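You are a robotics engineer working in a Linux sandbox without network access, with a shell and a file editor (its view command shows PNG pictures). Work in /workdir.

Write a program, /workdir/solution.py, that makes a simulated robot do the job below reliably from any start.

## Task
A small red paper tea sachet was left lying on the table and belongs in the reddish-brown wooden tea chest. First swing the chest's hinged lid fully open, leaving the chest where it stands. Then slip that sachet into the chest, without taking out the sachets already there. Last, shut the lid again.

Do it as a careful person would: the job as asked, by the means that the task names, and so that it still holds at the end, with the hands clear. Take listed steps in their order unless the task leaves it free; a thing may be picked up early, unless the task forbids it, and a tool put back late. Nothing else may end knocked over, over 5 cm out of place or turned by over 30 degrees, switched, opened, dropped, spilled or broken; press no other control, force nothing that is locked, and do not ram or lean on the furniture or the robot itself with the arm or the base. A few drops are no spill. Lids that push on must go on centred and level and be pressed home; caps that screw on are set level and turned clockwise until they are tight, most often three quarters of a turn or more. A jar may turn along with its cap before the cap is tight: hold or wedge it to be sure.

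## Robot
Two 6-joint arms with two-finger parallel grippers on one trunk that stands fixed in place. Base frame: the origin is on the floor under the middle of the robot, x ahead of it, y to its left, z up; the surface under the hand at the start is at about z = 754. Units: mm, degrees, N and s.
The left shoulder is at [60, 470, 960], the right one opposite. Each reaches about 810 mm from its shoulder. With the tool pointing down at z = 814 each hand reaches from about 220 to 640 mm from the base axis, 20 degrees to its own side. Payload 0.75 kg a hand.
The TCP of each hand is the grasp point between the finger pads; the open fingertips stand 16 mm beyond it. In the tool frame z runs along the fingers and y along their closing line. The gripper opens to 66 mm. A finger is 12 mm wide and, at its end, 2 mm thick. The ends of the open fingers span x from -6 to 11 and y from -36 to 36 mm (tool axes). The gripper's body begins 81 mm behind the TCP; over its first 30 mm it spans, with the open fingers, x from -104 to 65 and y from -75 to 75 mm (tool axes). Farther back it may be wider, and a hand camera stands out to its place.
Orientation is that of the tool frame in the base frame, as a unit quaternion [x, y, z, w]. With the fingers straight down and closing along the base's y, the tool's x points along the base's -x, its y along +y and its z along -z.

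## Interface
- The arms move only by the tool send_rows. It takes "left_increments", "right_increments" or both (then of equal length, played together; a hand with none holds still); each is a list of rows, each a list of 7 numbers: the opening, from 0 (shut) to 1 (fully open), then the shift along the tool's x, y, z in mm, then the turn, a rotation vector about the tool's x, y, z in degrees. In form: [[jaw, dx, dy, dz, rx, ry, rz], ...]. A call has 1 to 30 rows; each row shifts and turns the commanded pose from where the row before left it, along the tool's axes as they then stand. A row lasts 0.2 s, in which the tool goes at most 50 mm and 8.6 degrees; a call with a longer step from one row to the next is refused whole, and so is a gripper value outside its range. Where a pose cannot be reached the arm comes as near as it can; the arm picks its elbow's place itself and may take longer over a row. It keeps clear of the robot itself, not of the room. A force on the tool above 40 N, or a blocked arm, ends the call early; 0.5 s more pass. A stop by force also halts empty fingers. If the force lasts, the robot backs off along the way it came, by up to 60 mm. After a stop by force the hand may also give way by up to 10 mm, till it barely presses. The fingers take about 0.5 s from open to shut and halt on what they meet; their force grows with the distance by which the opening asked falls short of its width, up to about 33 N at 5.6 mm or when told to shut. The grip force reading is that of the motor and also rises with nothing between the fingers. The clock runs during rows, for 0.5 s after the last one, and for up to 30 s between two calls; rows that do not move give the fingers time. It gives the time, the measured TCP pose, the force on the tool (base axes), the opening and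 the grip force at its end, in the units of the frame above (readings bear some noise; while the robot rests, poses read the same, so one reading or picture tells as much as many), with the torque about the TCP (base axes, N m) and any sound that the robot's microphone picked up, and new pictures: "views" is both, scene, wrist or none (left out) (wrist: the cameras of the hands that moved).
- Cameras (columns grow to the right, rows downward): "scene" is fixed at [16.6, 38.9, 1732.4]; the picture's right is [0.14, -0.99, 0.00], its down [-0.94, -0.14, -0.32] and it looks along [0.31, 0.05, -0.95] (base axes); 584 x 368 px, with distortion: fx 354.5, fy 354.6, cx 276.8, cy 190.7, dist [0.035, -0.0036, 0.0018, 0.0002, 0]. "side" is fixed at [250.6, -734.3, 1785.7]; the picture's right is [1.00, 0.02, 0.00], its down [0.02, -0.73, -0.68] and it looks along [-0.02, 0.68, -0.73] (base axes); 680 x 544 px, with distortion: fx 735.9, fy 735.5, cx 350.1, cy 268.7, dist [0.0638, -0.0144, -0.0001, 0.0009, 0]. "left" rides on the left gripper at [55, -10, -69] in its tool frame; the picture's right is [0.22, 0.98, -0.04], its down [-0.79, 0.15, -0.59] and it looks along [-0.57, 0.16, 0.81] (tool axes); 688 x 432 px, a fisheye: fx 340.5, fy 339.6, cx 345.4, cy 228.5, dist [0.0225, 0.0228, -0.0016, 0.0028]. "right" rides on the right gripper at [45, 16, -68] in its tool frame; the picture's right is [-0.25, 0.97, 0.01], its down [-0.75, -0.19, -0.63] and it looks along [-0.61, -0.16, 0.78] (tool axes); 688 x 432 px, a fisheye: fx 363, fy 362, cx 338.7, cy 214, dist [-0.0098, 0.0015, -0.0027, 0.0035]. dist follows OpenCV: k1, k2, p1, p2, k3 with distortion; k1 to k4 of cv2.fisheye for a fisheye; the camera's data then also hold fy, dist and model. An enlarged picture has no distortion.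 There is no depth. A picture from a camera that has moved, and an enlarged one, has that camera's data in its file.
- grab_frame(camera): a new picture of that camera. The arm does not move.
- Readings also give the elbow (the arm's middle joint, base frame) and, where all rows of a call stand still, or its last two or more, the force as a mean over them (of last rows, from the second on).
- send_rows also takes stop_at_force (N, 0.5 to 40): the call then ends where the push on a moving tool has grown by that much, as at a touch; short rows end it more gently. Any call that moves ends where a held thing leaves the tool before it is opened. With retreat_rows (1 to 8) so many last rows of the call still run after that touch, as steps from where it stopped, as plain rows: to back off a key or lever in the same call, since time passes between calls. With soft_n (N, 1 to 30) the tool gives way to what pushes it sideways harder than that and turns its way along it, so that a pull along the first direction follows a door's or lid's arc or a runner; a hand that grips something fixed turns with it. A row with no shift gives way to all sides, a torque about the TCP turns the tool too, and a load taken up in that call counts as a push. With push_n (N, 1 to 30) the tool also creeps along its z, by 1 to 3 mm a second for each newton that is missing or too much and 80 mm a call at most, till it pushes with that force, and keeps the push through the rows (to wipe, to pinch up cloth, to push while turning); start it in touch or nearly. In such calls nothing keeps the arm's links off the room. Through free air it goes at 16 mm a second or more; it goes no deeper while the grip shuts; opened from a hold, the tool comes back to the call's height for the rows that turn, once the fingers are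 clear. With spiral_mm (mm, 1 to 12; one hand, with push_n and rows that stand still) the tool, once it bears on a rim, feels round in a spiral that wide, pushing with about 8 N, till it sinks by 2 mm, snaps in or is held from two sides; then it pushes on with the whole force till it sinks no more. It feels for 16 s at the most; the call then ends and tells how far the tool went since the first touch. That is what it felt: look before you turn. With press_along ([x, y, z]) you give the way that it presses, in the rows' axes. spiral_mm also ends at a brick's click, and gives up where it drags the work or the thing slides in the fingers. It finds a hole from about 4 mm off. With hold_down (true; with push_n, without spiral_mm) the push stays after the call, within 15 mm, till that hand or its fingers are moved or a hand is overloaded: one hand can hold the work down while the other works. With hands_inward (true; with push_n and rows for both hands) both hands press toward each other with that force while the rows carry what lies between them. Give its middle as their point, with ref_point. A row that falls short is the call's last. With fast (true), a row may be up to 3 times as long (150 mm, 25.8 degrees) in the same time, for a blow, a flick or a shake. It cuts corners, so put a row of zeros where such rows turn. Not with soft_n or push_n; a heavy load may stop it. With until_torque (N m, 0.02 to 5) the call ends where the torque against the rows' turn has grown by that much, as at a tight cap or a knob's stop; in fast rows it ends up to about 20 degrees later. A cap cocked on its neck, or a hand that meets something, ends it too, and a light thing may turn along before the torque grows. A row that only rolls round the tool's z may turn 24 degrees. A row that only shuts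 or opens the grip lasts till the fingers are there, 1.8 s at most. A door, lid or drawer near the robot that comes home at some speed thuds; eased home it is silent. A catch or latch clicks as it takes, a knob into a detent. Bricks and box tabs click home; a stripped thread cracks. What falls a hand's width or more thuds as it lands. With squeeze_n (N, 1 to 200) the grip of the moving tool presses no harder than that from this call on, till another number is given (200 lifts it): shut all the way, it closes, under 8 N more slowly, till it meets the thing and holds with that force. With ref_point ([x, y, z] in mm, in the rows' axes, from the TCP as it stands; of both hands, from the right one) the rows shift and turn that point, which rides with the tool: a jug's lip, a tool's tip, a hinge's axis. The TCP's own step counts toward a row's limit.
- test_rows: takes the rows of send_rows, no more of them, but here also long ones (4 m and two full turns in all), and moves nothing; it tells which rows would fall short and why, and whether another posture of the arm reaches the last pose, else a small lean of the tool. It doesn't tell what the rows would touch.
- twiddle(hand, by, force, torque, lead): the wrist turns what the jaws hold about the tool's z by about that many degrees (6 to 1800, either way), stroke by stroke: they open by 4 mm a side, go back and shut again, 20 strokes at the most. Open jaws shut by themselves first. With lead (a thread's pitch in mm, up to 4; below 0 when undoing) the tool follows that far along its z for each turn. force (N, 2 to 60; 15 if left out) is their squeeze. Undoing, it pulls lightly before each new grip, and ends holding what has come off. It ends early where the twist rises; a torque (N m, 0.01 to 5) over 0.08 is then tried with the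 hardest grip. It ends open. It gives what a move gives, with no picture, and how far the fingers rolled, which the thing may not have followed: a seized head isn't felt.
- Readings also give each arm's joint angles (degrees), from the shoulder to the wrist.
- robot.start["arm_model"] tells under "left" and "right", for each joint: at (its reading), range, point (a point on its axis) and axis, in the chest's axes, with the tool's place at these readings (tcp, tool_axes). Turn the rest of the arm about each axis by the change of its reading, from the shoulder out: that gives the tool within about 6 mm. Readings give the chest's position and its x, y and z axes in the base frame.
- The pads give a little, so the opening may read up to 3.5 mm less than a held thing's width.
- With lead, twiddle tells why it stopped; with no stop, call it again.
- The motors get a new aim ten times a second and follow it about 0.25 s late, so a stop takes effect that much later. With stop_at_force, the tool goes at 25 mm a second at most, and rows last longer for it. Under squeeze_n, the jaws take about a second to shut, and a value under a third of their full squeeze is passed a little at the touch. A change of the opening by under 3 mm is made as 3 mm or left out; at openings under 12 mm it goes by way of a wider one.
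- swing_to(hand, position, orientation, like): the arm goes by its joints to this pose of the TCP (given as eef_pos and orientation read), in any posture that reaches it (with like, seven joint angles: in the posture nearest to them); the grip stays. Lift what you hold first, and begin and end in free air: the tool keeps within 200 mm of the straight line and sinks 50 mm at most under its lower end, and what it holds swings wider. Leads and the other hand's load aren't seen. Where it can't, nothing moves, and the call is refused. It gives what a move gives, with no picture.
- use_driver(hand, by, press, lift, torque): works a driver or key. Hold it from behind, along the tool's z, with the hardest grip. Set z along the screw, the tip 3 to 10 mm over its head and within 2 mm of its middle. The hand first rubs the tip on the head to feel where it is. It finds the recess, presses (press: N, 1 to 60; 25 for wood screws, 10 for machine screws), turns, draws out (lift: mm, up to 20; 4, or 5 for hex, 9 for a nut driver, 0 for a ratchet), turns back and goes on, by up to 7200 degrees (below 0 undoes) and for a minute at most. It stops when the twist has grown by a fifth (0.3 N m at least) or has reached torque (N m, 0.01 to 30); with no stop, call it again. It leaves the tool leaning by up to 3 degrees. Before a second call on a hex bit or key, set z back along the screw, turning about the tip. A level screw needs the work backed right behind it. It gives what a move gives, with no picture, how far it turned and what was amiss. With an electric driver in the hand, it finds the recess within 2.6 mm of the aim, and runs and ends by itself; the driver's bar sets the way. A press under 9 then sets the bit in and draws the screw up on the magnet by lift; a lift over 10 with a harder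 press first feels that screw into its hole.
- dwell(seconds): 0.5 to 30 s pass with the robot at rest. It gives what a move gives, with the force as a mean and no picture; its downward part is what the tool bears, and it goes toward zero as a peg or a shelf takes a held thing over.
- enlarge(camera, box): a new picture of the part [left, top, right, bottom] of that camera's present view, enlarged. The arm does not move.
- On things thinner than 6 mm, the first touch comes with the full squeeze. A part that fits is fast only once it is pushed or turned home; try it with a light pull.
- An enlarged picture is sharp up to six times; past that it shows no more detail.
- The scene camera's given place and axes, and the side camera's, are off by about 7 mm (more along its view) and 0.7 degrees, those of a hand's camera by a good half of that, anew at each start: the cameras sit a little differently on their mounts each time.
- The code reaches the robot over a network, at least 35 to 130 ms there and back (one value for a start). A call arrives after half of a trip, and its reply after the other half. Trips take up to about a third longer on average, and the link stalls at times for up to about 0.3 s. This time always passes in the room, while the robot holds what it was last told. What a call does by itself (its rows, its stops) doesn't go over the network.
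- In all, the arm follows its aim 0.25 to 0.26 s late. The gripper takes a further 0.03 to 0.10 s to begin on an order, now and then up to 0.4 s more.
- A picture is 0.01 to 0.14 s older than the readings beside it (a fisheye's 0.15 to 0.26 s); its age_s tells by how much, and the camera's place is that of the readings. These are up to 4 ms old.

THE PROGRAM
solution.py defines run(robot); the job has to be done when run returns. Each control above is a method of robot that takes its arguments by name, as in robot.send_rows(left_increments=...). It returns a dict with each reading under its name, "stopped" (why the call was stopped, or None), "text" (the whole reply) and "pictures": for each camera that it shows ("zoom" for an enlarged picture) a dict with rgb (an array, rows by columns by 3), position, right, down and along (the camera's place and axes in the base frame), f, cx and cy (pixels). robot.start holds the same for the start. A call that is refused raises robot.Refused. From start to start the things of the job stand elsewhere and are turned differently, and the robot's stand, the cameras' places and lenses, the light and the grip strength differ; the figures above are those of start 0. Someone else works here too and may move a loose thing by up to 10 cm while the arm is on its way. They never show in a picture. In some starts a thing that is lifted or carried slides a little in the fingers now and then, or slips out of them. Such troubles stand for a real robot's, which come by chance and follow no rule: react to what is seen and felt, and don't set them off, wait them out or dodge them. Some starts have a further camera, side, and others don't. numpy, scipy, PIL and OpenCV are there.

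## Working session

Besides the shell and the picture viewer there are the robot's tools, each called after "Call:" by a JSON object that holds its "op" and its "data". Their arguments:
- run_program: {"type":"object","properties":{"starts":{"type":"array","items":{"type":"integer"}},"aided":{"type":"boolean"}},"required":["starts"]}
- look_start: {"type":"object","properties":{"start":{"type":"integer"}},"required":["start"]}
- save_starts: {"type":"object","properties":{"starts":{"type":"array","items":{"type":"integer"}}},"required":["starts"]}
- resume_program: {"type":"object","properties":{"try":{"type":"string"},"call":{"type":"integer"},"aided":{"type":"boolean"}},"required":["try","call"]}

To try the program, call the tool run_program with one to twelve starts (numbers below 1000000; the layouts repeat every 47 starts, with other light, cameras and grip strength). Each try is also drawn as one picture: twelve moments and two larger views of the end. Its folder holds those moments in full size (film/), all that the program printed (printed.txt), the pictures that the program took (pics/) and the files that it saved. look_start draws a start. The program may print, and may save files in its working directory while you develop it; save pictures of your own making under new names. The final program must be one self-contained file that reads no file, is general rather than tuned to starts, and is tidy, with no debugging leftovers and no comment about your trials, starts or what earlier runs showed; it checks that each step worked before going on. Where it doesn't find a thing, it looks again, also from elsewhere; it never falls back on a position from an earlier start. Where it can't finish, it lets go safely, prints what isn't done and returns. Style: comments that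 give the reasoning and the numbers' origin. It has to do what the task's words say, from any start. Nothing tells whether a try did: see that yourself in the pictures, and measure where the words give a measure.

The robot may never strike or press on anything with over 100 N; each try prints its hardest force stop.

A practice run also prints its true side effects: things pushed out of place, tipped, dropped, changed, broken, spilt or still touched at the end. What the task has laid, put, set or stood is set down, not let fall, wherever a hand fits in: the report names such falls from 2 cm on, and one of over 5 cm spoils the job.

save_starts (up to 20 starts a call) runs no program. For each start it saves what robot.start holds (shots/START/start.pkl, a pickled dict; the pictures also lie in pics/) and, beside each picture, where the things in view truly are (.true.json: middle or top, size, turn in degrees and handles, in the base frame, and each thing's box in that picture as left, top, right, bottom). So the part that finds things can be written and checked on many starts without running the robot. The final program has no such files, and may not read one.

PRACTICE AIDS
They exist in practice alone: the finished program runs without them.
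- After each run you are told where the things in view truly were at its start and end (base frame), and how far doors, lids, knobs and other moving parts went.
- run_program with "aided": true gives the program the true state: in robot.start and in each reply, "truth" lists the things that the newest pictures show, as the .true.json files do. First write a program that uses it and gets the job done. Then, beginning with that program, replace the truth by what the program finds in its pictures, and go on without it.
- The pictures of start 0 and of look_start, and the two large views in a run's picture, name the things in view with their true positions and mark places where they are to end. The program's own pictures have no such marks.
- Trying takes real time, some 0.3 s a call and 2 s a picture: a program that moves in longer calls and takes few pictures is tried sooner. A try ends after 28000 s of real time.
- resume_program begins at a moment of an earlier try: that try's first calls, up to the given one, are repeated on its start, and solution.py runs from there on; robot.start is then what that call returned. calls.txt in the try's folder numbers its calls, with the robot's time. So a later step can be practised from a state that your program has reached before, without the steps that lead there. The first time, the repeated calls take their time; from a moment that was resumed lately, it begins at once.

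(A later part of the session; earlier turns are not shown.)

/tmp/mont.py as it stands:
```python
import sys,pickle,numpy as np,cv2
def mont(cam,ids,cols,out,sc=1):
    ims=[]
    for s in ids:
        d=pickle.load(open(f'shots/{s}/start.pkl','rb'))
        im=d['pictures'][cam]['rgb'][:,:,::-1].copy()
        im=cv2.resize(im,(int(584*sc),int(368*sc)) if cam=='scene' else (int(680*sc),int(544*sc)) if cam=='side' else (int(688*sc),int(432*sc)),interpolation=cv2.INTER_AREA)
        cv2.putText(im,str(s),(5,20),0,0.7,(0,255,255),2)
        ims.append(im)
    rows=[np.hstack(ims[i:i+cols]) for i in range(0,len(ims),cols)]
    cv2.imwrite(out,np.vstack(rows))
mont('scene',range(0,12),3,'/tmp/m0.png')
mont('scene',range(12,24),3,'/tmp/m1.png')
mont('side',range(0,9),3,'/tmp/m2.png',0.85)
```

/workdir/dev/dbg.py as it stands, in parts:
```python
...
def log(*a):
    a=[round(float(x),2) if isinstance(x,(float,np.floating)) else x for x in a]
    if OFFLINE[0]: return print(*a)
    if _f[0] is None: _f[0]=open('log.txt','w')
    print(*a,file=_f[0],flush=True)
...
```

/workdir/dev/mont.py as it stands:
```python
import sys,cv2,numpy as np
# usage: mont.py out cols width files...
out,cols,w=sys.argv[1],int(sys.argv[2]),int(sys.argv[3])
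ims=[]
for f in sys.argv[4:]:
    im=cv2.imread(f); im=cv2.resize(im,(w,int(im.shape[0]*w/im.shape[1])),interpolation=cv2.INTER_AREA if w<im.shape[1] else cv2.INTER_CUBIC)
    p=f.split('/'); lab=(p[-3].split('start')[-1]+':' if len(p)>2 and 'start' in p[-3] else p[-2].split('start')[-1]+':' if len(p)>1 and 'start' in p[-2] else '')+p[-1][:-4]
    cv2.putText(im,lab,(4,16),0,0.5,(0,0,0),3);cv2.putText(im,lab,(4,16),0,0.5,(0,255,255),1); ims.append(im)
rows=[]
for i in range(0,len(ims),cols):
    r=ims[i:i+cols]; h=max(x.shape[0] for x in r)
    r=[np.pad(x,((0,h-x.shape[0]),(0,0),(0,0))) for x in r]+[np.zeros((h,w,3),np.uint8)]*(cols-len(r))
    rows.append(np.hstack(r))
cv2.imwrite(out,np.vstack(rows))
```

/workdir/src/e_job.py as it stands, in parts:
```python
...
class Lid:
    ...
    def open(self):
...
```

Call:
{"op": "run_program", "data": {"starts": [9,19,150,64,75,79,21,43,12,22], "aided": true}}

```text
start 9: the program ran to its end; ended at 213 s after 192 calls; force stops 0; side effects: none; picture: runs/027_start9/film.png
truly, at the start (base frame, mm): tea chest lid middle [602.0, 63.0, 840.0], turned to 15.4 degrees (shut 0.0, open 92.0); tea sachet middle [437.0, -25.0, 749.0], turned -112.0 degrees; napkin middle [315.0, -335.0, 747.0], its own corners [[364.0, -241.0, 747.0], [364.0, -242.0, 748.0], [355.0, -430.0, 747.0], [358.0, -430.0, 747.0]], 52% lying open; fork middle [410.0, -287.0, 752.0], turned -78.0 degrees; tea sachet middle [551.0, 12.0, 783.0], turned -76.0 degrees; tea sachet middle [533.0, 83.0, 783.0], turned -76.0 degrees; tea sachet middle [514.0, 156.0, 783.0], turned -76.0 degrees
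truly, at the end (base frame, mm): tea chest lid middle [585.0, 60.0, 820.0], turned to -0.0 degrees (shut 0.0, open 92.0); tea sachet middle [577.0, -61.0, 774.0], turned 107.0 degrees; napkin middle [315.0, -335.0, 747.0], its own corners [[364.0, -241.0, 747.0], [364.0, -242.0, 748.0], [355.0, -430.0, 747.0], [358.0, -430.0, 747.0]], 52% lying open; fork middle [410.0, -287.0, 752.0], turned -78.0 degrees; bread plate middle [572.0, -359.0, 757.0], turned 72.0 degrees
truly, parts that move: tea chest lid turns from 0 (shut) to 92 (open) degrees: 15.4 at the start, -0 to 92 on the way, -0 at the end
Done: the sachet is in the chest and the lid is shut.

start 19: the program ran to its end; ended at 211 s after 190 calls; force stops 0; side effects: none; picture: runs/027_start19/film.png
truly, at the start (base frame, mm): tea chest lid middle [562.0, 80.0, 826.0], turned to -0.0 degrees (shut 0.0, open 92.0); tea sachet middle [438.0, -73.0, 753.0], turned 89.0 degrees; tea chest middle [562.0, 80.0, 774.0], turned -79.0 degrees; napkin middle [307.0, -289.0, 751.0], its own corners [[357.0, -195.0, 751.0], [356.0, -196.0, 752.0], [347.0, -385.0, 752.0], [349.0, -384.0, 751.0]], 52% lying open; fork middle [432.0, -316.0, 757.0], turned -52.0 degrees
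truly, at the end (base frame, mm): tea chest lid middle [565.0, 78.0, 826.0], turned to -0.0 degrees (shut 0.0, open 92.0); tea sachet middle [547.0, -40.0, 779.0], turned -78.0 degrees; napkin middle [307.0, -289.0, 751.0], its own corners [[357.0, -195.0, 751.0], [356.0, -196.0, 752.0], [347.0, -385.0, 752.0], [349.0, -384.0, 751.0]], 52% lying open; fork middle [432.0, -316.0, 757.0], turned -52.0 degrees
truly, parts that move: tea chest lid turns from 0 (shut) to 92 (open) degrees: -0 at the start, -0 to 91.5 on the way, -0 at the end
Setback while trying to put the sachet into the chest: the sachet is no longer where it was
Done: the sachet is in the chest and the lid is shut.

start 150: the program ran to its end; ended at 236 s after 216 calls; force stops 0; side effects: none; picture: runs/027_start150/film.png
truly, at the start (base frame, mm): tea chest lid middle [602.0, 63.0, 840.0], turned to 15.4 degrees (shut 0.0, open 92.0); tea sachet middle [437.0, -25.0, 749.0], turned -112.0 degrees; tea sachet middle [514.0, 156.0, 783.0], turned -76.0 degrees; tea sachet middle [533.0, 83.0, 783.0], turned -76.0 degrees; tea sachet middle [551.0, 12.0, 783.0], turned -76.0 degrees; fork middle [410.0, -287.0, 752.0], turned -78.0 degrees; napkin middle [315.0, -335.0, 747.0], its own corners [[364.0, -241.0, 747.0], [364.0, -242.0, 748.0], [355.0, -430.0, 747.0], [358.0, -430.0, 747.0]], 52% lying open
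truly, at the end (base frame, mm): tea chest lid middle [599.0, 56.0, 820.0], turned to -0.0 degrees (shut 0.0, open 92.0); tea sachet middle [583.0, -62.0, 775.0], turned 102.0 degrees; napkin middle [315.0, -335.0, 747.0], its own corners [[364.0, -241.0, 747.0], [364.0, -242.0, 748.0], [355.0, -430.0, 747.0], [358.0, -430.0, 747.0]], 52% lying open; fork middle [410.0, -287.0, 752.0], turned -78.0 degrees
truly, parts that move: tea chest lid turns from 0 (shut) to 92 (open) degrees: 15.4 at the start, -0 to 92 on the way, -0 at the end
Setback while trying to put the sachet into the chest: the sachet is no longer where it was
Done: the sachet is in the chest and the lid is shut.

start 64: the program ran to its end; ended at 192 s after 174 calls; force stops 0; side effects: none; picture: runs/027_start64/film.png
truly, at the start (base frame, mm): tea chest lid middle [474.0, 217.0, 817.0], turned to -0.0 degrees (shut 0.0, open 92.0); tea sachet middle [253.0, 76.0, 750.0], turned 56.0 degrees; tea chest middle [474.0, 217.0, 769.0], turned -93.0 degrees; napkin middle [241.0, -316.0, 748.0], its own corners [[295.0, -224.0, 748.0], [294.0, -225.0, 749.0], [276.0, -413.0, 749.0], [278.0, -413.0, 748.0]], 52% lying open
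truly, at the end (base frame, mm): tea chest lid middle [484.0, 223.0, 817.0], turned to -0.0 degrees (shut 0.0, open 92.0); tea sachet middle [437.0, 119.0, 774.0], turned 86.0 degrees; napkin middle [241.0, -316.0, 748.0], its own corners [[295.0, -224.0, 748.0], [294.0, -225.0, 749.0], [276.0, -413.0, 749.0], [278.0, -413.0, 748.0]], 52% lying open; fork middle [373.0, -314.0, 754.0], turned -82.0 degrees; tea chest middle [484.0, 223.0, 769.0], turned -94.0 degrees; bread plate middle [536.0, -290.0, 758.0], turned 63.0 degrees
truly, parts that move: tea chest lid turns from 0 (shut) to 92 (open) degrees: -0 at the start, -0 to 92 on the way, -0 at the end
Done: the sachet is in the chest and the lid is shut.

start 75: the program ran to its end; ended at 192 s after 174 calls; force stops 0; side effects: none; picture: runs/027_start75/film.png
truly, at the start (base frame, mm): tea chest lid middle [433.0, 245.0, 837.0], turned to 11.6 degrees (shut 0.0, open 92.0); tea sachet middle [230.0, 131.0, 754.0], turned -63.0 degrees; bread plate middle [501.0, -334.0, 762.0], turned 81.0 degrees; fork middle [380.0, -276.0, 758.0], turned -111.0 degrees; napkin middle [237.0, -312.0, 752.0], its own corners [[283.0, -216.0, 752.0], [282.0, -217.0, 753.0], [281.0, -406.0, 753.0], [283.0, -405.0, 752.0]], 52% lying open; teaspoon middle [640.0, -337.0, 755.0], turned -106.0 degrees; tea sachet middle [373.0, 350.0, 787.0], turned -88.0 degrees; tea sachet middle [375.0, 278.0, 787.0], turned -88.0 degrees; tea sachet middle [378.0, 208.0, 787.0], turned -88.0 degrees; tea chest middle [427.0, 245.0, 773.0], turned -88.0 degrees
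truly, at the end (base frame, mm): tea chest lid middle [427.0, 241.0, 822.0], turned to -0.0 degrees (shut 0.0, open 92.0); tea sachet middle [388.0, 130.0, 778.0], turned -90.0 degrees; tea sachet middle [378.0, 348.0, 788.0], turned -90.0 degrees; tea sachet middle [378.0, 276.0, 788.0], turned -90.0 degrees; napkin middle [237.0, -312.0, 752.0], its own corners [[283.0, -216.0, 752.0], [282.0, -217.0, 753.0], [281.0, -406.0, 753.0], [283.0, -405.0, 752.0]], 52% lying open; fork middle [380.0, -276.0, 758.0], turned -111.0 degrees; tea sachet middle [377.0, 207.0, 788.0], turned -90.0 degrees; tea chest middle [428.0, 241.0, 773.0], turned -90.0 degrees; bread plate middle [501.0, -334.0, 762.0], turned 81.0 degrees
truly, parts that move: tea chest lid turns from 0 (shut) to 92 (open) degrees: 11.6 at the start, -0 to 92 on the way, -0 at the end
Done: the sachet is in the chest and the lid is shut.

start 79: the program ran to its end; ended at 194 s after 175 calls; force stops 0; side effects: none; picture: runs/027_start79/film.png
truly, at the start (base frame, mm): tea chest lid middle [474.0, 240.0, 820.0], turned to -0.0 degrees (shut 0.0, open 92.0); tea sachet middle [318.0, 186.0, 755.0], turned 101.0 degrees; fork middle [431.0, -273.0, 759.0], turned -116.0 degrees; napkin middle [289.0, -324.0, 753.0], its own corners [[333.0, -227.0, 753.0], [333.0, -228.0, 754.0], [334.0, -417.0, 754.0], [336.0, -417.0, 753.0]], 52% lying open; bread plate middle [580.0, -353.0, 763.0], turned 86.0 degrees; tea chest middle [474.0, 240.0, 774.0], turned -85.0 degrees; teaspoon middle [707.0, -318.0, 756.0], turned -71.0 degrees
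truly, at the end (base frame, mm): tea chest lid middle [469.0, 242.0, 820.0], turned to -0.0 degrees (shut 0.0, open 92.0); tea sachet middle [444.0, 132.0, 778.0], turned 97.0 degrees; napkin middle [289.0, -324.0, 753.0], its own corners [[333.0, -227.0, 753.0], [333.0, -228.0, 754.0], [334.0, -417.0, 754.0], [336.0, -417.0, 753.0]], 52% lying open; fork middle [431.0, -273.0, 759.0], turned -116.0 degrees; tea chest middle [469.0, 242.0, 774.0], turned -83.0 degrees
truly, parts that move: tea chest lid turns from 0 (shut) to 92 (open) degrees: -0 at the start, -0 to 92 on the way, -0 at the end
Done: the sachet is in the chest and the lid is shut.

start 21: the program ran to its end; ended at 220 s after 195 calls; force stops 0; side effects: none; picture: runs/027_start21/film.png
truly, at the start (base frame, mm): tea chest lid middle [589.0, 38.0, 851.0], turned to 15.1 degrees (shut 0.0, open 92.0); tea sachet middle [398.0, -81.0, 760.0], turned -139.0 degrees; tea sachet middle [485.0, 112.0, 795.0], turned -65.0 degrees; tea sachet middle [517.0, 44.0, 795.0], turned -65.0 degrees; tea sachet middle [548.0, -22.0, 795.0], turned -65.0 degrees; tea chest middle [580.0, 34.0, 781.0], turned -65.0 degrees
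truly, at the end (base frame, mm): tea chest lid middle [579.0, 37.0, 831.0], turned to -0.0 degrees (shut 0.0, open 92.0); tea sachet middle [590.0, -81.0, 786.0], turned -65.0 degrees; napkin middle [412.0, -439.0, 758.0], its own corners [[450.0, -340.0, 758.0], [450.0, -341.0, 759.0], [463.0, -529.0, 759.0], [465.0, -529.0, 758.0]], 52% lying open; fork middle [590.0, -445.0, 764.0], turned -54.0 degrees
truly, parts that move: tea chest lid turns from 0 (shut) to 92 (open) degrees: 15.1 at the start, -0 to 92 on the way, -0 at the end
Setback while trying to put the sachet into the chest: the sachet is no longer where it was
Done: the sachet is in the chest and the lid is shut.

start 43: the program ran to its end; ended at 197 s after 175 calls; force stops 0; side effects: none; picture: runs/027_start43/film.png
truly, at the start (base frame, mm): tea chest lid middle [584.0, 68.0, 843.0], turned to 7.9 degrees (shut 0.0, open 92.0); tea sachet middle [453.0, -110.0, 760.0], turned 84.0 degrees; tea sachet middle [496.0, 160.0, 795.0], turned -73.0 degrees; tea sachet middle [518.0, 87.0, 795.0], turned -73.0 degrees; tea chest middle [580.0, 66.0, 781.0], turned -73.0 degrees
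truly, at the end (base frame, mm): tea chest lid middle [571.0, 69.0, 832.0], turned to -0.0 degrees (shut 0.0, open 92.0); tea sachet middle [573.0, -53.0, 786.0], turned -69.0 degrees; napkin middle [395.0, -393.0, 758.0], its own corners [[439.0, -297.0, 758.0], [438.0, -298.0, 759.0], [440.0, -486.0, 758.0], [442.0, -486.0, 758.0]], 52% lying open; fork middle [533.0, -339.0, 763.0], turned -88.0 degrees
truly, parts that move: tea chest lid turns from 0 (shut) to 92 (open) degrees: 7.9 at the start, -0 to 92 on the way, -0 at the end
Done: the sachet is in the chest and the lid is shut.

start 12: the program ran to its end; ended at 309 s after 340 calls; force stops 0; side effects: tea red was dropped, not set down; tea sachet was let fall 53 cm into its place; picture: runs/027_start12/film.png
truly, at the start (base frame, mm): tea chest lid middle [597.0, 40.0, 858.0], turned to 17.1 degrees (shut 0.0, open 92.0); tea sachet middle [414.0, -132.0, 760.0], turned -23.0 degrees; tea sachet middle [545.0, 164.0, 796.0], turned -97.0 degrees; tea sachet middle [535.0, 87.0, 796.0], turned -97.0 degrees; tea sachet middle [525.0, 11.0, 796.0], turned -97.0 degrees; napkin middle [373.0, -384.0, 758.0], its own corners [[421.0, -289.0, 758.0], [420.0, -290.0, 759.0], [414.0, -478.0, 758.0], [417.0, -478.0, 758.0]], 52% lying open; tea chest middle [585.0, 42.0, 781.0], turned -97.0 degrees; fork middle [496.0, -385.0, 763.0], turned -103.0 degrees
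truly, at the end (base frame, mm): tea chest lid middle [719.0, 26.0, 888.0], turned to 92.0 degrees (shut 0.0, open 92.0); tea sachet middle [486.0, -636.0, 490.0], turned 116.0 degrees; tea chest top [605.0, 36.0, 763.0], turned -95.0 degrees; napkin middle [373.0, -384.0, 758.0], its own corners [[421.0, -289.0, 758.0], [420.0, -290.0, 759.0], [414.0, -478.0, 758.0], [417.0, -478.0, 758.0]], 52% lying open; fork middle [496.0, -385.0, 763.0], turned -103.0 degrees
truly, parts that move: tea chest lid turns from 0 (shut) to 92 (open) degrees: 17.1 at the start, 17 to 92 on the way, 92 at the end
Setback while trying to put the sachet into the chest: the sachet was not found
Setback while trying to put the sachet into the chest: the sachet was not found
Setback while trying to put the sachet into the chest: the sachet was not found
Setback while trying to put the sachet into the chest: the sachet was not found
Setback while trying to put the sachet into the chest: the sachet was not found
Not done: put the sachet into the chest; shut the lid

start 22: the program ran to its end; ended at 212 s after 189 calls; force stops 0; side effects: none; picture: runs/027_start22/film.png
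truly, at the start (base frame, mm): tea chest lid middle [536.0, 131.0, 831.0], turned to 11.9 degrees (shut 0.0, open 92.0); tea sachet middle [287.0, -41.0, 748.0], turned 90.0 degrees; tea sachet middle [454.0, 221.0, 781.0], turned -76.0 degrees; tea sachet middle [471.0, 151.0, 781.0], turned -76.0 degrees; tea sachet middle [488.0, 83.0, 781.0], turned -76.0 degrees; tea chest middle [529.0, 129.0, 767.0], turned -76.0 degrees; napkin middle [277.0, -299.0, 746.0], its own corners [[333.0, -209.0, 746.0], [332.0, -210.0, 747.0], [309.0, -397.0, 747.0], [312.0, -397.0, 746.0]], 52% lying open; fork middle [432.0, -274.0, 751.0], turned -105.0 degrees
truly, at the end (base frame, mm): tea chest lid middle [524.0, 129.0, 816.0], turned to -0.0 degrees (shut 0.0, open 92.0); tea sachet middle [511.0, 16.0, 772.0], turned 104.0 degrees; napkin middle [277.0, -299.0, 746.0], its own corners [[333.0, -209.0, 746.0], [332.0, -210.0, 747.0], [309.0, -397.0, 747.0], [312.0, -397.0, 746.0]], 52% lying open; fork middle [432.0, -274.0, 751.0], turned -105.0 degrees; tea sachet middle [449.0, 221.0, 782.0], turned -76.0 degrees; bread plate middle [572.0, -329.0, 756.0], turned 122.0 degrees
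truly, parts that move: tea chest lid turns from 0 (shut) to 92 (open) degrees: 11.9 at the start, -0 to 92 on the way, -0 at the end
Setback while trying to put the sachet into the chest: the hand camera does not show the chest where it was
Done: the sachet is in the chest and the lid is shut.
```

```bash
cd /workdir && dev/sm 27 | cut -c1-330; grep -A52 "plan pick" runs/027_start12/log.txt | grep -v "fit[0-9]" | cut -c1-210 | head -60
```

```text
9: SC13 <15> k g14 <45> <75> <92> SC92 SC92 pick:r6 slid pick:r10 a-0.3 H90 H81 H85 H41 low10 SC92 in26/1 SC92 <92> k g11 <48> <0> SC9 | sh 0.63 0.88 l.84 r.79 r.72 r.75 t 210 [-8. 3. 0. 2.9] lid -0.0 sachet [577.0, -61.0, 774.0] 107.0 35 62.0
12: SC20 <17> k g11 <44> <79> <92> SC93 SC93 pick:r20 a-0.9 H83 H82 H81 H50 low17 SC93 sa:scene(0.44) sa:scene(0.39) sa:scene(0.25) sa:scene(0.25) sa:scene(0.24) sa:side(0.43) sa:side(0.43) sa:side(0.43) sa:side(0.41) sa:side(0.0) sa:left(0.58) sa:right(0.32) sa:right(0.28) sa:right(0.25) sa:right(0.25) sa:right(0.22) sa:left(0.
19: SC4 <0> k g14 <44> <75> <92> SC91 SC91 pick:r12 !!the sachet is no longer where it was!! SC91 pick:r17 a-0.3 H88 H85 H83 H79 low15 SC91 in18/1 SC91 <92> k g11 <41> <0> SC3 | sh 0.55 0.06 l.81 r.76 r.79 r.89 t 207 [3. -1. 0. 0.6] lid -0.0 sachet [547.0, -40.0, 779.0] -78.0 35 63.0
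21: SC16 <15> k g13 <45> <77> <92> SC91 SC92 pick:r16 !!the sachet is no longer where it was!! SC92 pick:r29 a-0.6 H97 H86 H87 H75 low23 SC92 in25/2 SC92 <92> k g11 <47> <0> SC2 | sh 0.58 0.01 l.81 r.74 r.79 r.81 t 217 [-1. 4. 0. 0.8] lid -0.0 sachet [590.0, -81.0, 786.0] -65.0 35 62.0
22: SC7 <13> k g13 <46> <75> <92> SC92 SC92 pick:r22 a-0.2 H83 H87 H89 !!the hand camera does not show the chest where it was!! H87 H86 H73 low10 SC92 in28/2 SC92 <92> k g11 <48> <0> SC7 | sh 0.47 0.91 l.87 r.77 r.74 r.81 t 208 [-5. 0. 0. 0.] lid -0.0 sachet [511.0, 16.0, 772.0] 104.0 35 59.0
43: SC4 <7> k g12 <47> <77> <92> SC91 SC91 pick:r17 a-0.1 H97 H84 H91 H65 low9 SC91 in26/2 SC91 <92> k g10 <48> <0> SC2 | sh 0.66 0.91 l.78 l.73 l.76 l.71 t 193 [-11. 8. 0. 4.4] lid -0.0 sachet [573.0, -53.0, 786.0] -69.0 35 63.0
64: SC0 <0> k g11 <48> <78> <92> SC93 SC93 pick:l16 a-0.5 H89 H85 H78 H55 low11 SC93 in18/2 SC93 <92> k g11 STOP(stopped in row 10 (left hand): the held thing left the ) <42> <0> SC1 | sh 0.67 0.86 l.86 r.85 t 188 [10. 6. 0. 0.] lid -0.0 sachet [437.0, 119.0, 774.0] 86.0 34 58.0
75: SC2 <11> k g13 <49> <79> <92> SC93 SC91 pick:l9 a-0.2 H84 H67 H79 H69 low10 SC93 in37/6 SC93 <92> k g11 <42> <0> SC4 | sh 0.68 0.92 l.82 r.81 t 189 [1. -8. 0. -2.3] lid -0.0 sachet [388.0, 130.0, 778.0] -90.0 35 59.0
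79: SC1 <0> k g11 <49> <77> <92> SC92 SC92 pick:l32 a0.3 H92 H84 H81 H67 low8 SC92 in24/1 SC92 <92> k g9 STOP(stopped in row 10 (left hand): the held thing left the ) <53> <0> SC3 | sh 0.62 0.89 l.83 r.85 t 190 [-5. 5. 0. 2.9] lid -0.0 sachet [444.0, 132.0, 778.0] 97.0 35 56.0
150: SC14(0.67) SC46(0.46) SC9(0.3) <15> k g14 <46> <76> <92> SC92 SC92 pick:r6 !!the sachet is no longer where it was!! SC92 pick:r-22 slid pick:r9 a-0.0 H90 H85 H80 H48 low10 SC92 in32/2 SC92 <92> k g13 <47> <0> SC7(0.67) SC7(0.68) SC90(0.42) SC0(0.23) | sh 0.53 0.0 l.83 r.74 r.73 r.95 t 229 [7. -7. 0. -1.8] lid -0.0 sachet [5
plan pick right 20.07 (0, 0, -1) 159.0
  swing r 81.8 [ 424.1 -181.8 1046.1] [ 0.  -2.4 -6.6] [ 35.  25.  59.   8. 101. -30.] None
  move r 83.8 [ 399.6 -143.4  871.6] err [-0.9 -0.4 -0.2] [0.2 0.1 0. ] F [4.2, 2.6, 4.8] op 65.8 q [ 35.  38.  68.   8.  78. -33.]
  sight sachet [ 36.6 -26.5   1.9] [1.9 3.3 1.1] share 0.99
  move r 86.2 [ 399.6 -143.4  793.6] err [-0.7  0.  -2.9] [-0.1  0.3 -0. ] F [5.0, 3.5, 4.8] op 65.8 q [ 39.  42.  79.  13.  62. -35.]
  sight sachet [-2.2  1.6 -2.2] [ 0.2 -0.2 -0.5] share 0.91
  move r 88.7 [ 399.6 -143.4  767.6] err [-2.7  0.8  6.7] [-0.1  0.1  0.1] F [-11.9, -7.3, 16.3] op 64.8 q [ 39.  44.  79.  13.  61. -35.]
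  move r 91.1 [ 381.  -135.3  768.8] err [ 1.9 -1.5 -0.4] [ 0.2  0.2 -0.1] F [15.1, 12.6, -6.0] op 65.6 q [ 44.  40.  86.   3.  51. -24.]
  move r 92.4 [ 386.6 -122.4  767.3] err [ 0.8 -3.8  0.6] [-0.1  0.8  0.7] F [-13.9, -16.7, 8.9] op 65.8 q [ 45.  42.  82.   3.  54. -23.]
 astride 2.66 -0.91
  grip 94.0 0 {'squeeze_n': 8} 62.7 5.3
  move r 95.6 [ 388.3 -125.4  786. ] err [-0.7  1.1 -1.1] [-0.1  0.2  0. ] F [-0.1, -0.1, -9.0] op 61.6 q [ 45.  40.  81.   3.  56. -23.]
 HELD [14.3 -0.5 17.2] [ 0.2 -0.2 -3.3  0.7 -1.4  1.4] 0.14 0.83 61.6
   TRUTH chest moved [21.  -2.   0.   2.3] lid 92.0 sachet [406.0, -127.0, 777.0] -23.0 0 65.0
plan put_in right 10.5 (58, False, 0)
  move r 102.8 [411.7 -18.7 908.4] err [ 0.3 -0.5 -2.8] [ 0.2 -0.1 -0.2] F [-13.0, -22.5, -3.3] op 61.6 q [ 59.  43.  56. -24.  69.  70.]
 HELD [14.1 -0.7 17.1] [ 0.2 -0.3  0.1  0.1 -0.  -0.2] 0.74 0.82 61.6
   TRUTH chest moved [21.  -2.   0.   2.3] lid 92.0 sachet [429.0, -7.0, 894.0] -95.0 28 65.0
  sight chest [-2.5 18.9  9.8] [ 3.7 -2.4  3. ] angle 92.0 share 0.69
  move r 108.0 [545.2 -86.7 881.6] err [ 0.2  0.3 -2.8] [-0.   0.6  0. ] F [-14.2, -13.5, 3.3] op 61.6 q [ 47.  44.  75. -70.  40.  99.]
 HELD [13.6 -0.6 17.4] [ 0.7 -0.2 -0.3 -0.2  0.7 -0.4] 0.73 0.81 61.6
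   TRUTH chest moved [21.  -2.   0.   2.3] lid 92.0
  sight chest [ 10.1 -11.3  -2.7] [-3.  -0.1 -1.9] angle 92.0 share 0.84
  move r 113.0 [545.2 -86.7 816.6] err [0.9 3.7 5.2] [-0.6 -0.5 -0.5] F [-12.3, -14.2, 10.4] op 61.8 q [ 48.  52.  72. -77.  40. 107.]
 placed [0.9 3.7 5.2]
 HELD [13.5 -0.9  9.5] [ 1.3 -0.5  3.3 -1.3 22.7 -1.1] 0.04 0.5 61.6
   TRUTH chest moved [21.  -2.   0.   2.3] lid 92.0 sachet [576.0, -76.0, 805.0] -92.0 35 65.0
 lowest 16.77
  grip 115.5 66.0 {} 65.3 0.0
  move r 117.1 [525.  -81.3 843.2] err [-0.5  0.1 -3.7] [ 0.   0.  -0.1] F [14.5, 15.7, -9.2] op 65.8 q [ 50.  48.  77. -76.  41. 108.]
  move r 118.5 [499.5 -78.6 915.9] err [-0.4  0.7 -3.6] [-0.   0.5 -0.2] F [13.7, 17.1, -6.1] op 65.8 q [ 53.  38.  80. -68.  45.  99.]
  move r 119.8 [ 499.1  -77.8 1040. ] err [-0.2  2.3 -2.8] [0.  0.2 0.2] F [0.2, -2.4, -8.7] op 65.8 q [ 53.  30.  69. -53.  54.  76.]
  swing r 121.7 [ 329.6 -455.7 1086.6] [ 4.6  0.4 -5.8] [  1. -17. 104.   3.  91.  -3.] None
chest scene [588.3  28.2 750. ] -5.82 1.09 93.06 0.81
   TRUTH chest moved [20.  -2.   0.   2.3] lid 92.0 sachet [486.0, -636.0, 490.0] 116.0 180 65.0
 slots [ 50.2 225.6 193.5 172.2  52.7  44.8  40.2  42. ]
 stowed [0. 0. 0. 0. 0. 0. 0. 0.]
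sachet scene [ 330.9 -340.1  752.5] -91.88 w 63.47 65.59 0.44
sachet scene [ 331.7 -464.9  752.5] 0.72 w 66.13 65.59 0.39
sachet scene [ 360.4 -419.   752.5] -92.23 w 65.11 65.59 0.25
sachet scene [ 361.6 -372.5  752.5] -90.31 w 64.92 65.59 0.25
sachet scene [ 328.1 -391.6  752.5] -93.09 w 62.63 65.59 0.24
sachet side [690.5 348.9 752.5] -0.55 w 69.44 65.59 0.43
sachet side [492.7 350.3 752.5] -0.38 w 68.33 65.59 0.43
sachet side [621.4 349.5 752.5] -0.38 w 69.0 65.59 0.43
```

```bash
cd /workdir && grep -B100 "plan pick" runs/027_start12/log.txt | grep -v "  move l\|swing\|grip " | cut -c1-150 | tr -s ' ' | sed 's/sachet \[414.*//' ; grep -h "sight sachet\|sight chest\|plan" runs/02[1-5]_start12/log.txt | cut -c1-100 | tr -s ' '
```

```text
 move r 3.1 [ 315. -161.7 1091.2] err [0.1 0. 0.1] [ 0.1 -0.1 0. ] F [3.9, 3.0, -4.2] op 65.9 q [50. 9. 72. 0. 99. 50.]
chest scene [566.1 34.3 750. ] -7.68 1.1 20.03 0.8
 TRUTH chest moved [0. 0. 0. 0.] lid 17.1 
 camera left [ 2.2 2.1 -3.3 -0. -0.3 0.2] 0.85
 [fit01]
 sight chest [-23.8 -8.1 -0.9] [0.3 0. 0.8] angle 17.2 share 0.81
 survey 17.2 [ 0.7 -0.1 0.1 0.3 -0. -0.2 -17.2 -3.6 -0.6] [-0.7 -0.1 -0. ] [-0. -0.2 0. ]
 TRUTH chest moved [0. 0. 0. 0.] lid 17.1 
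plan turn_by_knob left 21.2 (0, 50)
 [fit02]
 sight chest [-8.9 1.7 -4.2] [ 0.4 -2.4 0.2] angle 17.08 share 0.81
 [fit03]
 sight chest [-5.5 1. 4.1] [ 2.2 -0.3 0.9] angle 16.62 share 0.62
 knob miss [-2.7 0.3 1.1]
 TRUTH chest moved [11. 0. 0. 1.8] lid 17.0 
 gripped 11.4
 [fit04]
 sight chest [-7.3 6.2 0.1] [-0.5 3.2 2.4] angle 44.32 share 0.82
 survey 44.32 [ 0.9 -0.2 -0.5 -0.8 -0.5 -0.4 -27.9 3.8 -8.5] [-10.8 7.8 1.1] [0.7 1.1 2.5]
 TRUTH chest moved [19. 1. 0. 3.5] lid 44.2 
plan hold_chest right 21.87 (-45, 12, 70, 55)
 move r 36.1 [ 474.4 -156.8 895.1] err [-0.5 -1.4 1.7] [-0. 0.3 -0.2] F [-12.1, -7.8, 3.6] op 45.0 q [ 26. 23. 109. 91. 29. -114.]
 camera right [-3.6 -2. 9.8 0. -0.1 0.1] 0.84
 [fit05]
 sight chest [-39.8 15.1 -4.4] [-0.3 0.5 1.4] angle 44.68 share 0.73
plan hold_chest right 22.73 (-45, 12, 70, 55)
 move r 39.4 [ 497.3 -113.3 835.7] err [-1.7 0.5 -1.3] [-0. 0.4 0.1] F [-15.3, -6.6, 5.6] op 45.0 q [ 26. 40. 92. 91. 29. -115.]
 [fit06]
 sight chest [ 0.9 -2.9 -4.2] [ 0.4 -0.1 -0.4] angle 43.83 share 0.7
 move r 45.0 [ 495.4 -116.8 798. ] err [ 2. 3.4 10.5] [ 0.2 -1. -0.5] F [3.7, 4.1, 10.1] op 0.0 q [ 26. 43. 91. 98. 30. -124.]
 held [ 2. 3.4 10.5] [3.7, 4.1, 10.1]
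 TRUTH chest moved [19. 1. 0. 3.5] lid 44.2 
plan push_open left 1.22 (80, -15, 70)
 to 78
 [fit07]
 sight chest [0.8 0.2 0.5] [ 0.1 0.5 -0.2] angle 79.16 share 0.81
 survey 79.16 [ 1.2 -0.2 -0.9 -0.5 -0. -0.9 -27.7 6.8 -10.5] [-7.7 7. 1.4] [0.7 1.3 1.9]
 TRUTH chest moved [19. 1. 0. 3.5] lid 79.0 
 to 92.84
 [fit08]
 sight chest [-2.2 0.4 1.6] [ 0.4 0.5 -0.8] angle 92.61 share 0.74
 survey 92.0 [ 1.3 -0.5 -1.4 -0.1 0.6 -1.4 -28. 9.2 -14.6] [-7.5 5. 2.4] [0.6 1. 1.1]
 TRUTH chest moved [21. -1. 0. 2.3] lid 92.0 
 move r 71.5 [ 447. -208.6 981.1] err [-1. 0.8 -2.4] [-0.2 0.8 -0.1] F [15.2, 6.4, -3.6] op 0.0 q [ 16. 11. 107. 69. 39. -96.]
 move r 72.5 [ 446. -207.9 1040. ] err [-0.4 -1.6 -2.1] [0.1 0.5 0.1] F [-0.5, -0.2, -8.8] op 0.0 q [ 16. 6. 101. 57. 44. -80.]
 let go
 TRUTH chest moved [21. -2. 0. 2.3] lid 92.0 
chest scene [588.9 28.4 750. ] -5.68 1.09 93.11 0.82
 TRUTH chest moved [21. -2. 0. 2.3] lid 92.0 
chest scene [588.9 28.3 750. ] -5.7 1.09 93.07 0.82
 TRUTH chest moved [21. -2. 0. 2.3] lid 92.0 
 slots [ 50.7 225. 193.1 171.4 52.6 44.9 40.3 42. ]
 stowed [0. 0. 0. 0. 0. 0. 0. 0.]
sachet scene [ 389.8 -143. 752.5] 66.28 w 65.62 65.58 0.91
plan pick right 20.07 (0, 0, -1) 159.0grep: runs/02[1-5]_start12/log.txt: No such file or directory
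```

```bash
cd /workdir && ls runs/027_start12/*.jpg | head -20 | xargs -n1 basename | tr '\n' ' '; python3 dev/mont.py /tmp/m.png 3 600 runs/027_start12/fit0[56]_*.jpg runs/027_start12/fit1[0356]_*.jpg
```

```text
fit01_chest.jpg fit02_chest.jpg fit03_chest.jpg fit04_chest.jpg fit05_chest.jpg fit06_chest.jpg fit07_chest.jpg fit08_chest.jpg fit09_table.jpg fit10_sachet.jpg fit11_sachet.jpg fit12_held.jpg fit13_held.jpg fit14_chest.jpg fit15_held.jpg fit16_chest.jpg fit17_held.jpg 
```

View /tmp/m.png

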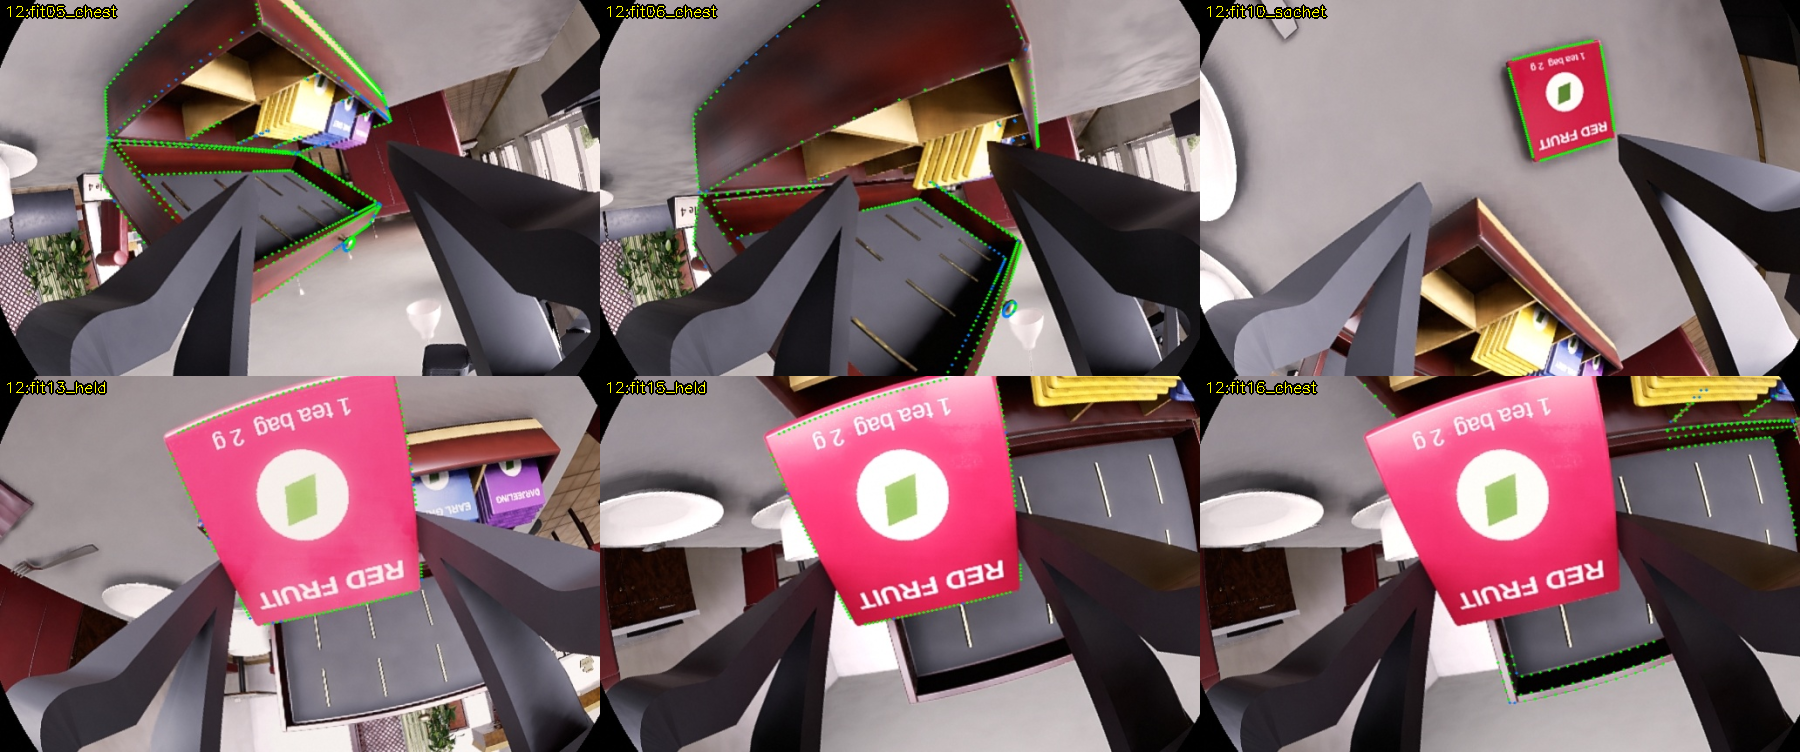

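```bash
cd /workdir && cat > dev/knobs3.py <<'E'
import sys,glob,re,numpy as np
nums=lambda s:np.array([float(x) for x in re.findall(r'-?[\d.]+',s.split(']')[0])])
mode=sys.argv[1]
for r in sys.argv[2:]:
  for d in sorted(glob.glob('/workdir/runs/%03d_start*'%int(r)),key=lambda d:int(d.split('start')[1])):
    on=0;o=[];last=np.zeros(4)
    f=lambda v:'('+','.join('%d'%round(x) for x in v)+')'
    for l in open(d+'/log.txt'):
        l=re.sub(r'\[ +','[',re.sub(' +',' ',l.strip()))
        if l.startswith('plan turn_by_knob'): on=1; o=[l.split()[2][0],l.split(' ',4)[4]]; base=last; lift=int(l.split()[-1][:-1])<55; big=0
        elif on==1 and l.startswith('sight chest'): o.append('s'+f(nums(l[12:]))+'%.0f'%float(l.split('angle')[1].split()[0])); big=max(big,np.linalg.norm(nums(l[12:])))
        elif l.startswith('gripped'): on=2
        elif l.startswith('TRUTH chest moved'):
            last=nums(l[17:])
            if on: o.append('C'+f((last-base)[:2])); big=max(big,np.linalg.norm((last-base)[:2]))
            if on==2:
                on=0
                if lift==(mode=='lift') and (big>5.5 or not lift): print(r,d.split('start')[-1],*o)
E
python3 dev/knobs3.py lift 21 22 24 25 26 27; echo; python3 dev/knobs3.py close 27;  for r in 022 024 025 026 027; do for d in runs/${r}_start*; do echo -n "${d##*start}:$(grep -h ' placed' $d/log.txt | tr -d '[]' | awk '{printf "%d",$4}')/$(grep -h ' lowest' $d/log.txt | awk '{printf "%d",$2}') "; done; done
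```

```text
22 9 l (-45, 20) s(-1,0,-3)15 s(2,0,3)17 s(-4,0,-1)16 C(0,0) C(3,5)
22 19 l (0, 40) s(4,-1,4)0 s(0,-2,2)-0 s(0,0,0)1 C(0,0) C(1,-1)
22 29 l (0, 30) s(0,0,0)0 s(1,1,1)-0 s(-1,0,0)-0 C(0,0) C(4,5)
25 56 l (-45, 20) s(-2,-1,-5)15 s(2,0,4)16 s(-11,0,12)18 C(0,0) s(-10,0,0)18 C(10,4) s(-7,2,0)18 C(17,8) C(36,20)
25 68 r (0, 50) s(-18,-2,-12)14 s(3,3,4)14 s(-3,-1,1)14 C(3,3) C(13,9)
25 83 l (0, 30) s(-1,3,-1)16 s(-5,-2,-1)16 s(0,0,1)16 C(5,1) C(5,1)
26 19 l (0, 40) s(4,-2,4)0 s(0,-2,2)-0 C(0,0) C(1,-1)
26 56 l (-45, 20) s(-3,-1,-6)15 s(2,1,5)16 C(0,0) C(1,3)
27 12 l (0, 50) s(-9,2,-4)17 s(-6,1,4)17 C(11,0) C(19,1)
27 19 l (0, 40) s(4,-2,4)0 s(0,-2,2)-0 C(0,0) C(2,-1)
27 21 r (0, 50) s(-19,-3,-7)15 s(0,3,2)14 C(3,3) C(8,8)
27 43 l (-45, 30) s(6,2,3)8 s(1,-1,0)8 C(0,0) C(1,1)

27 9 l (30, 75) s(-1,0,1)92 s(-1,2,-1)92 s(1,-1,1)92 C(-1,0) C(-10,4)
27 19 l (15, 75) s(-3,-7,1)92 s(-1,-2,-4)92 s(-1,-1,0)92 C(0,0) C(0,0)
27 21 l (45, 75) s(-5,1,-2)92 s(-2,1,-2)92 s(1,0,0)92 C(0,0) C(-5,2)
27 22 l (0, 75) s(-6,-5,0)92 s(-2,1,-1)92 s(-1,-1,0)92 C(0,0) C(-6,3)
27 43 l (30, 75) s(-6,-2,-6)92 s(-6,0,-2)92 s(4,0,0)92 C(0,1) C(-13,7)
27 64 l (0, 65) s(-1,-2,-3)92 s(1,1,0)92 s(-4,3,0)92 C(1,0) C(2,-3)
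27 75 l (0, 65) s(-1,2,-1)92 s(0,3,0)92 s(0,-4,0)92 C(0,0) C(2,-2)
27 79 l (0, 65) s(-5,0,-3)92 s(-9,2,-1)92 s(0,-4,-1)92 C(1,0) C(-8,6)
27 150 l (30, 75) s(-1,5,5)92 s(-6,-1,-7)92 s(-4,3,0)92 C(3,-2) C(8,-6)
13:-2/14 18:-2/13 19:-2/9 25:0/12 26:-3/8 29:2/15 3:-1/10 35:-2/10 40:-6/11 44:-1/13 46:-1/9 9:-2/8 49:-2/8 51:-2/11 61:-3/14 62:-4/13 64:-1/9 67:-3/9 69:-3/11 71:1/9 75:1/24 77:0/11 78:0/14 79:0/10 56:-2/9 68:-5/10 70:-4/9 80:-1/11 81:-1/13 83:-2/8 84:-1/9 85:-4/12 86:0/12 88:-1/16 103:-3/6 13:0/10 150:/ 19:0/17 44:-1/10 56:-5/9 64:-1/9 9:-4/7 12:5/16 150:-3/9 19:0/14 21:-5/23 22:-4/9 43:-2/9 64:0/11 75:0/10 79:0/7 9:-3/9 
```

```bash
cd /workdir && python3 dev/mont.py /tmp/m.png 3 600 runs/027_start12/fit0[123]_*.jpg runs/027_start12/fit1[47]_*.jpg $(grep -A3 "plan turn_by_knob" runs/027_start19/log.txt | grep -o "fit[0-9]*" | tail -1 | sed 's|.*|runs/027_start19/&_chest.jpg|')
```

```text
(no output)
```

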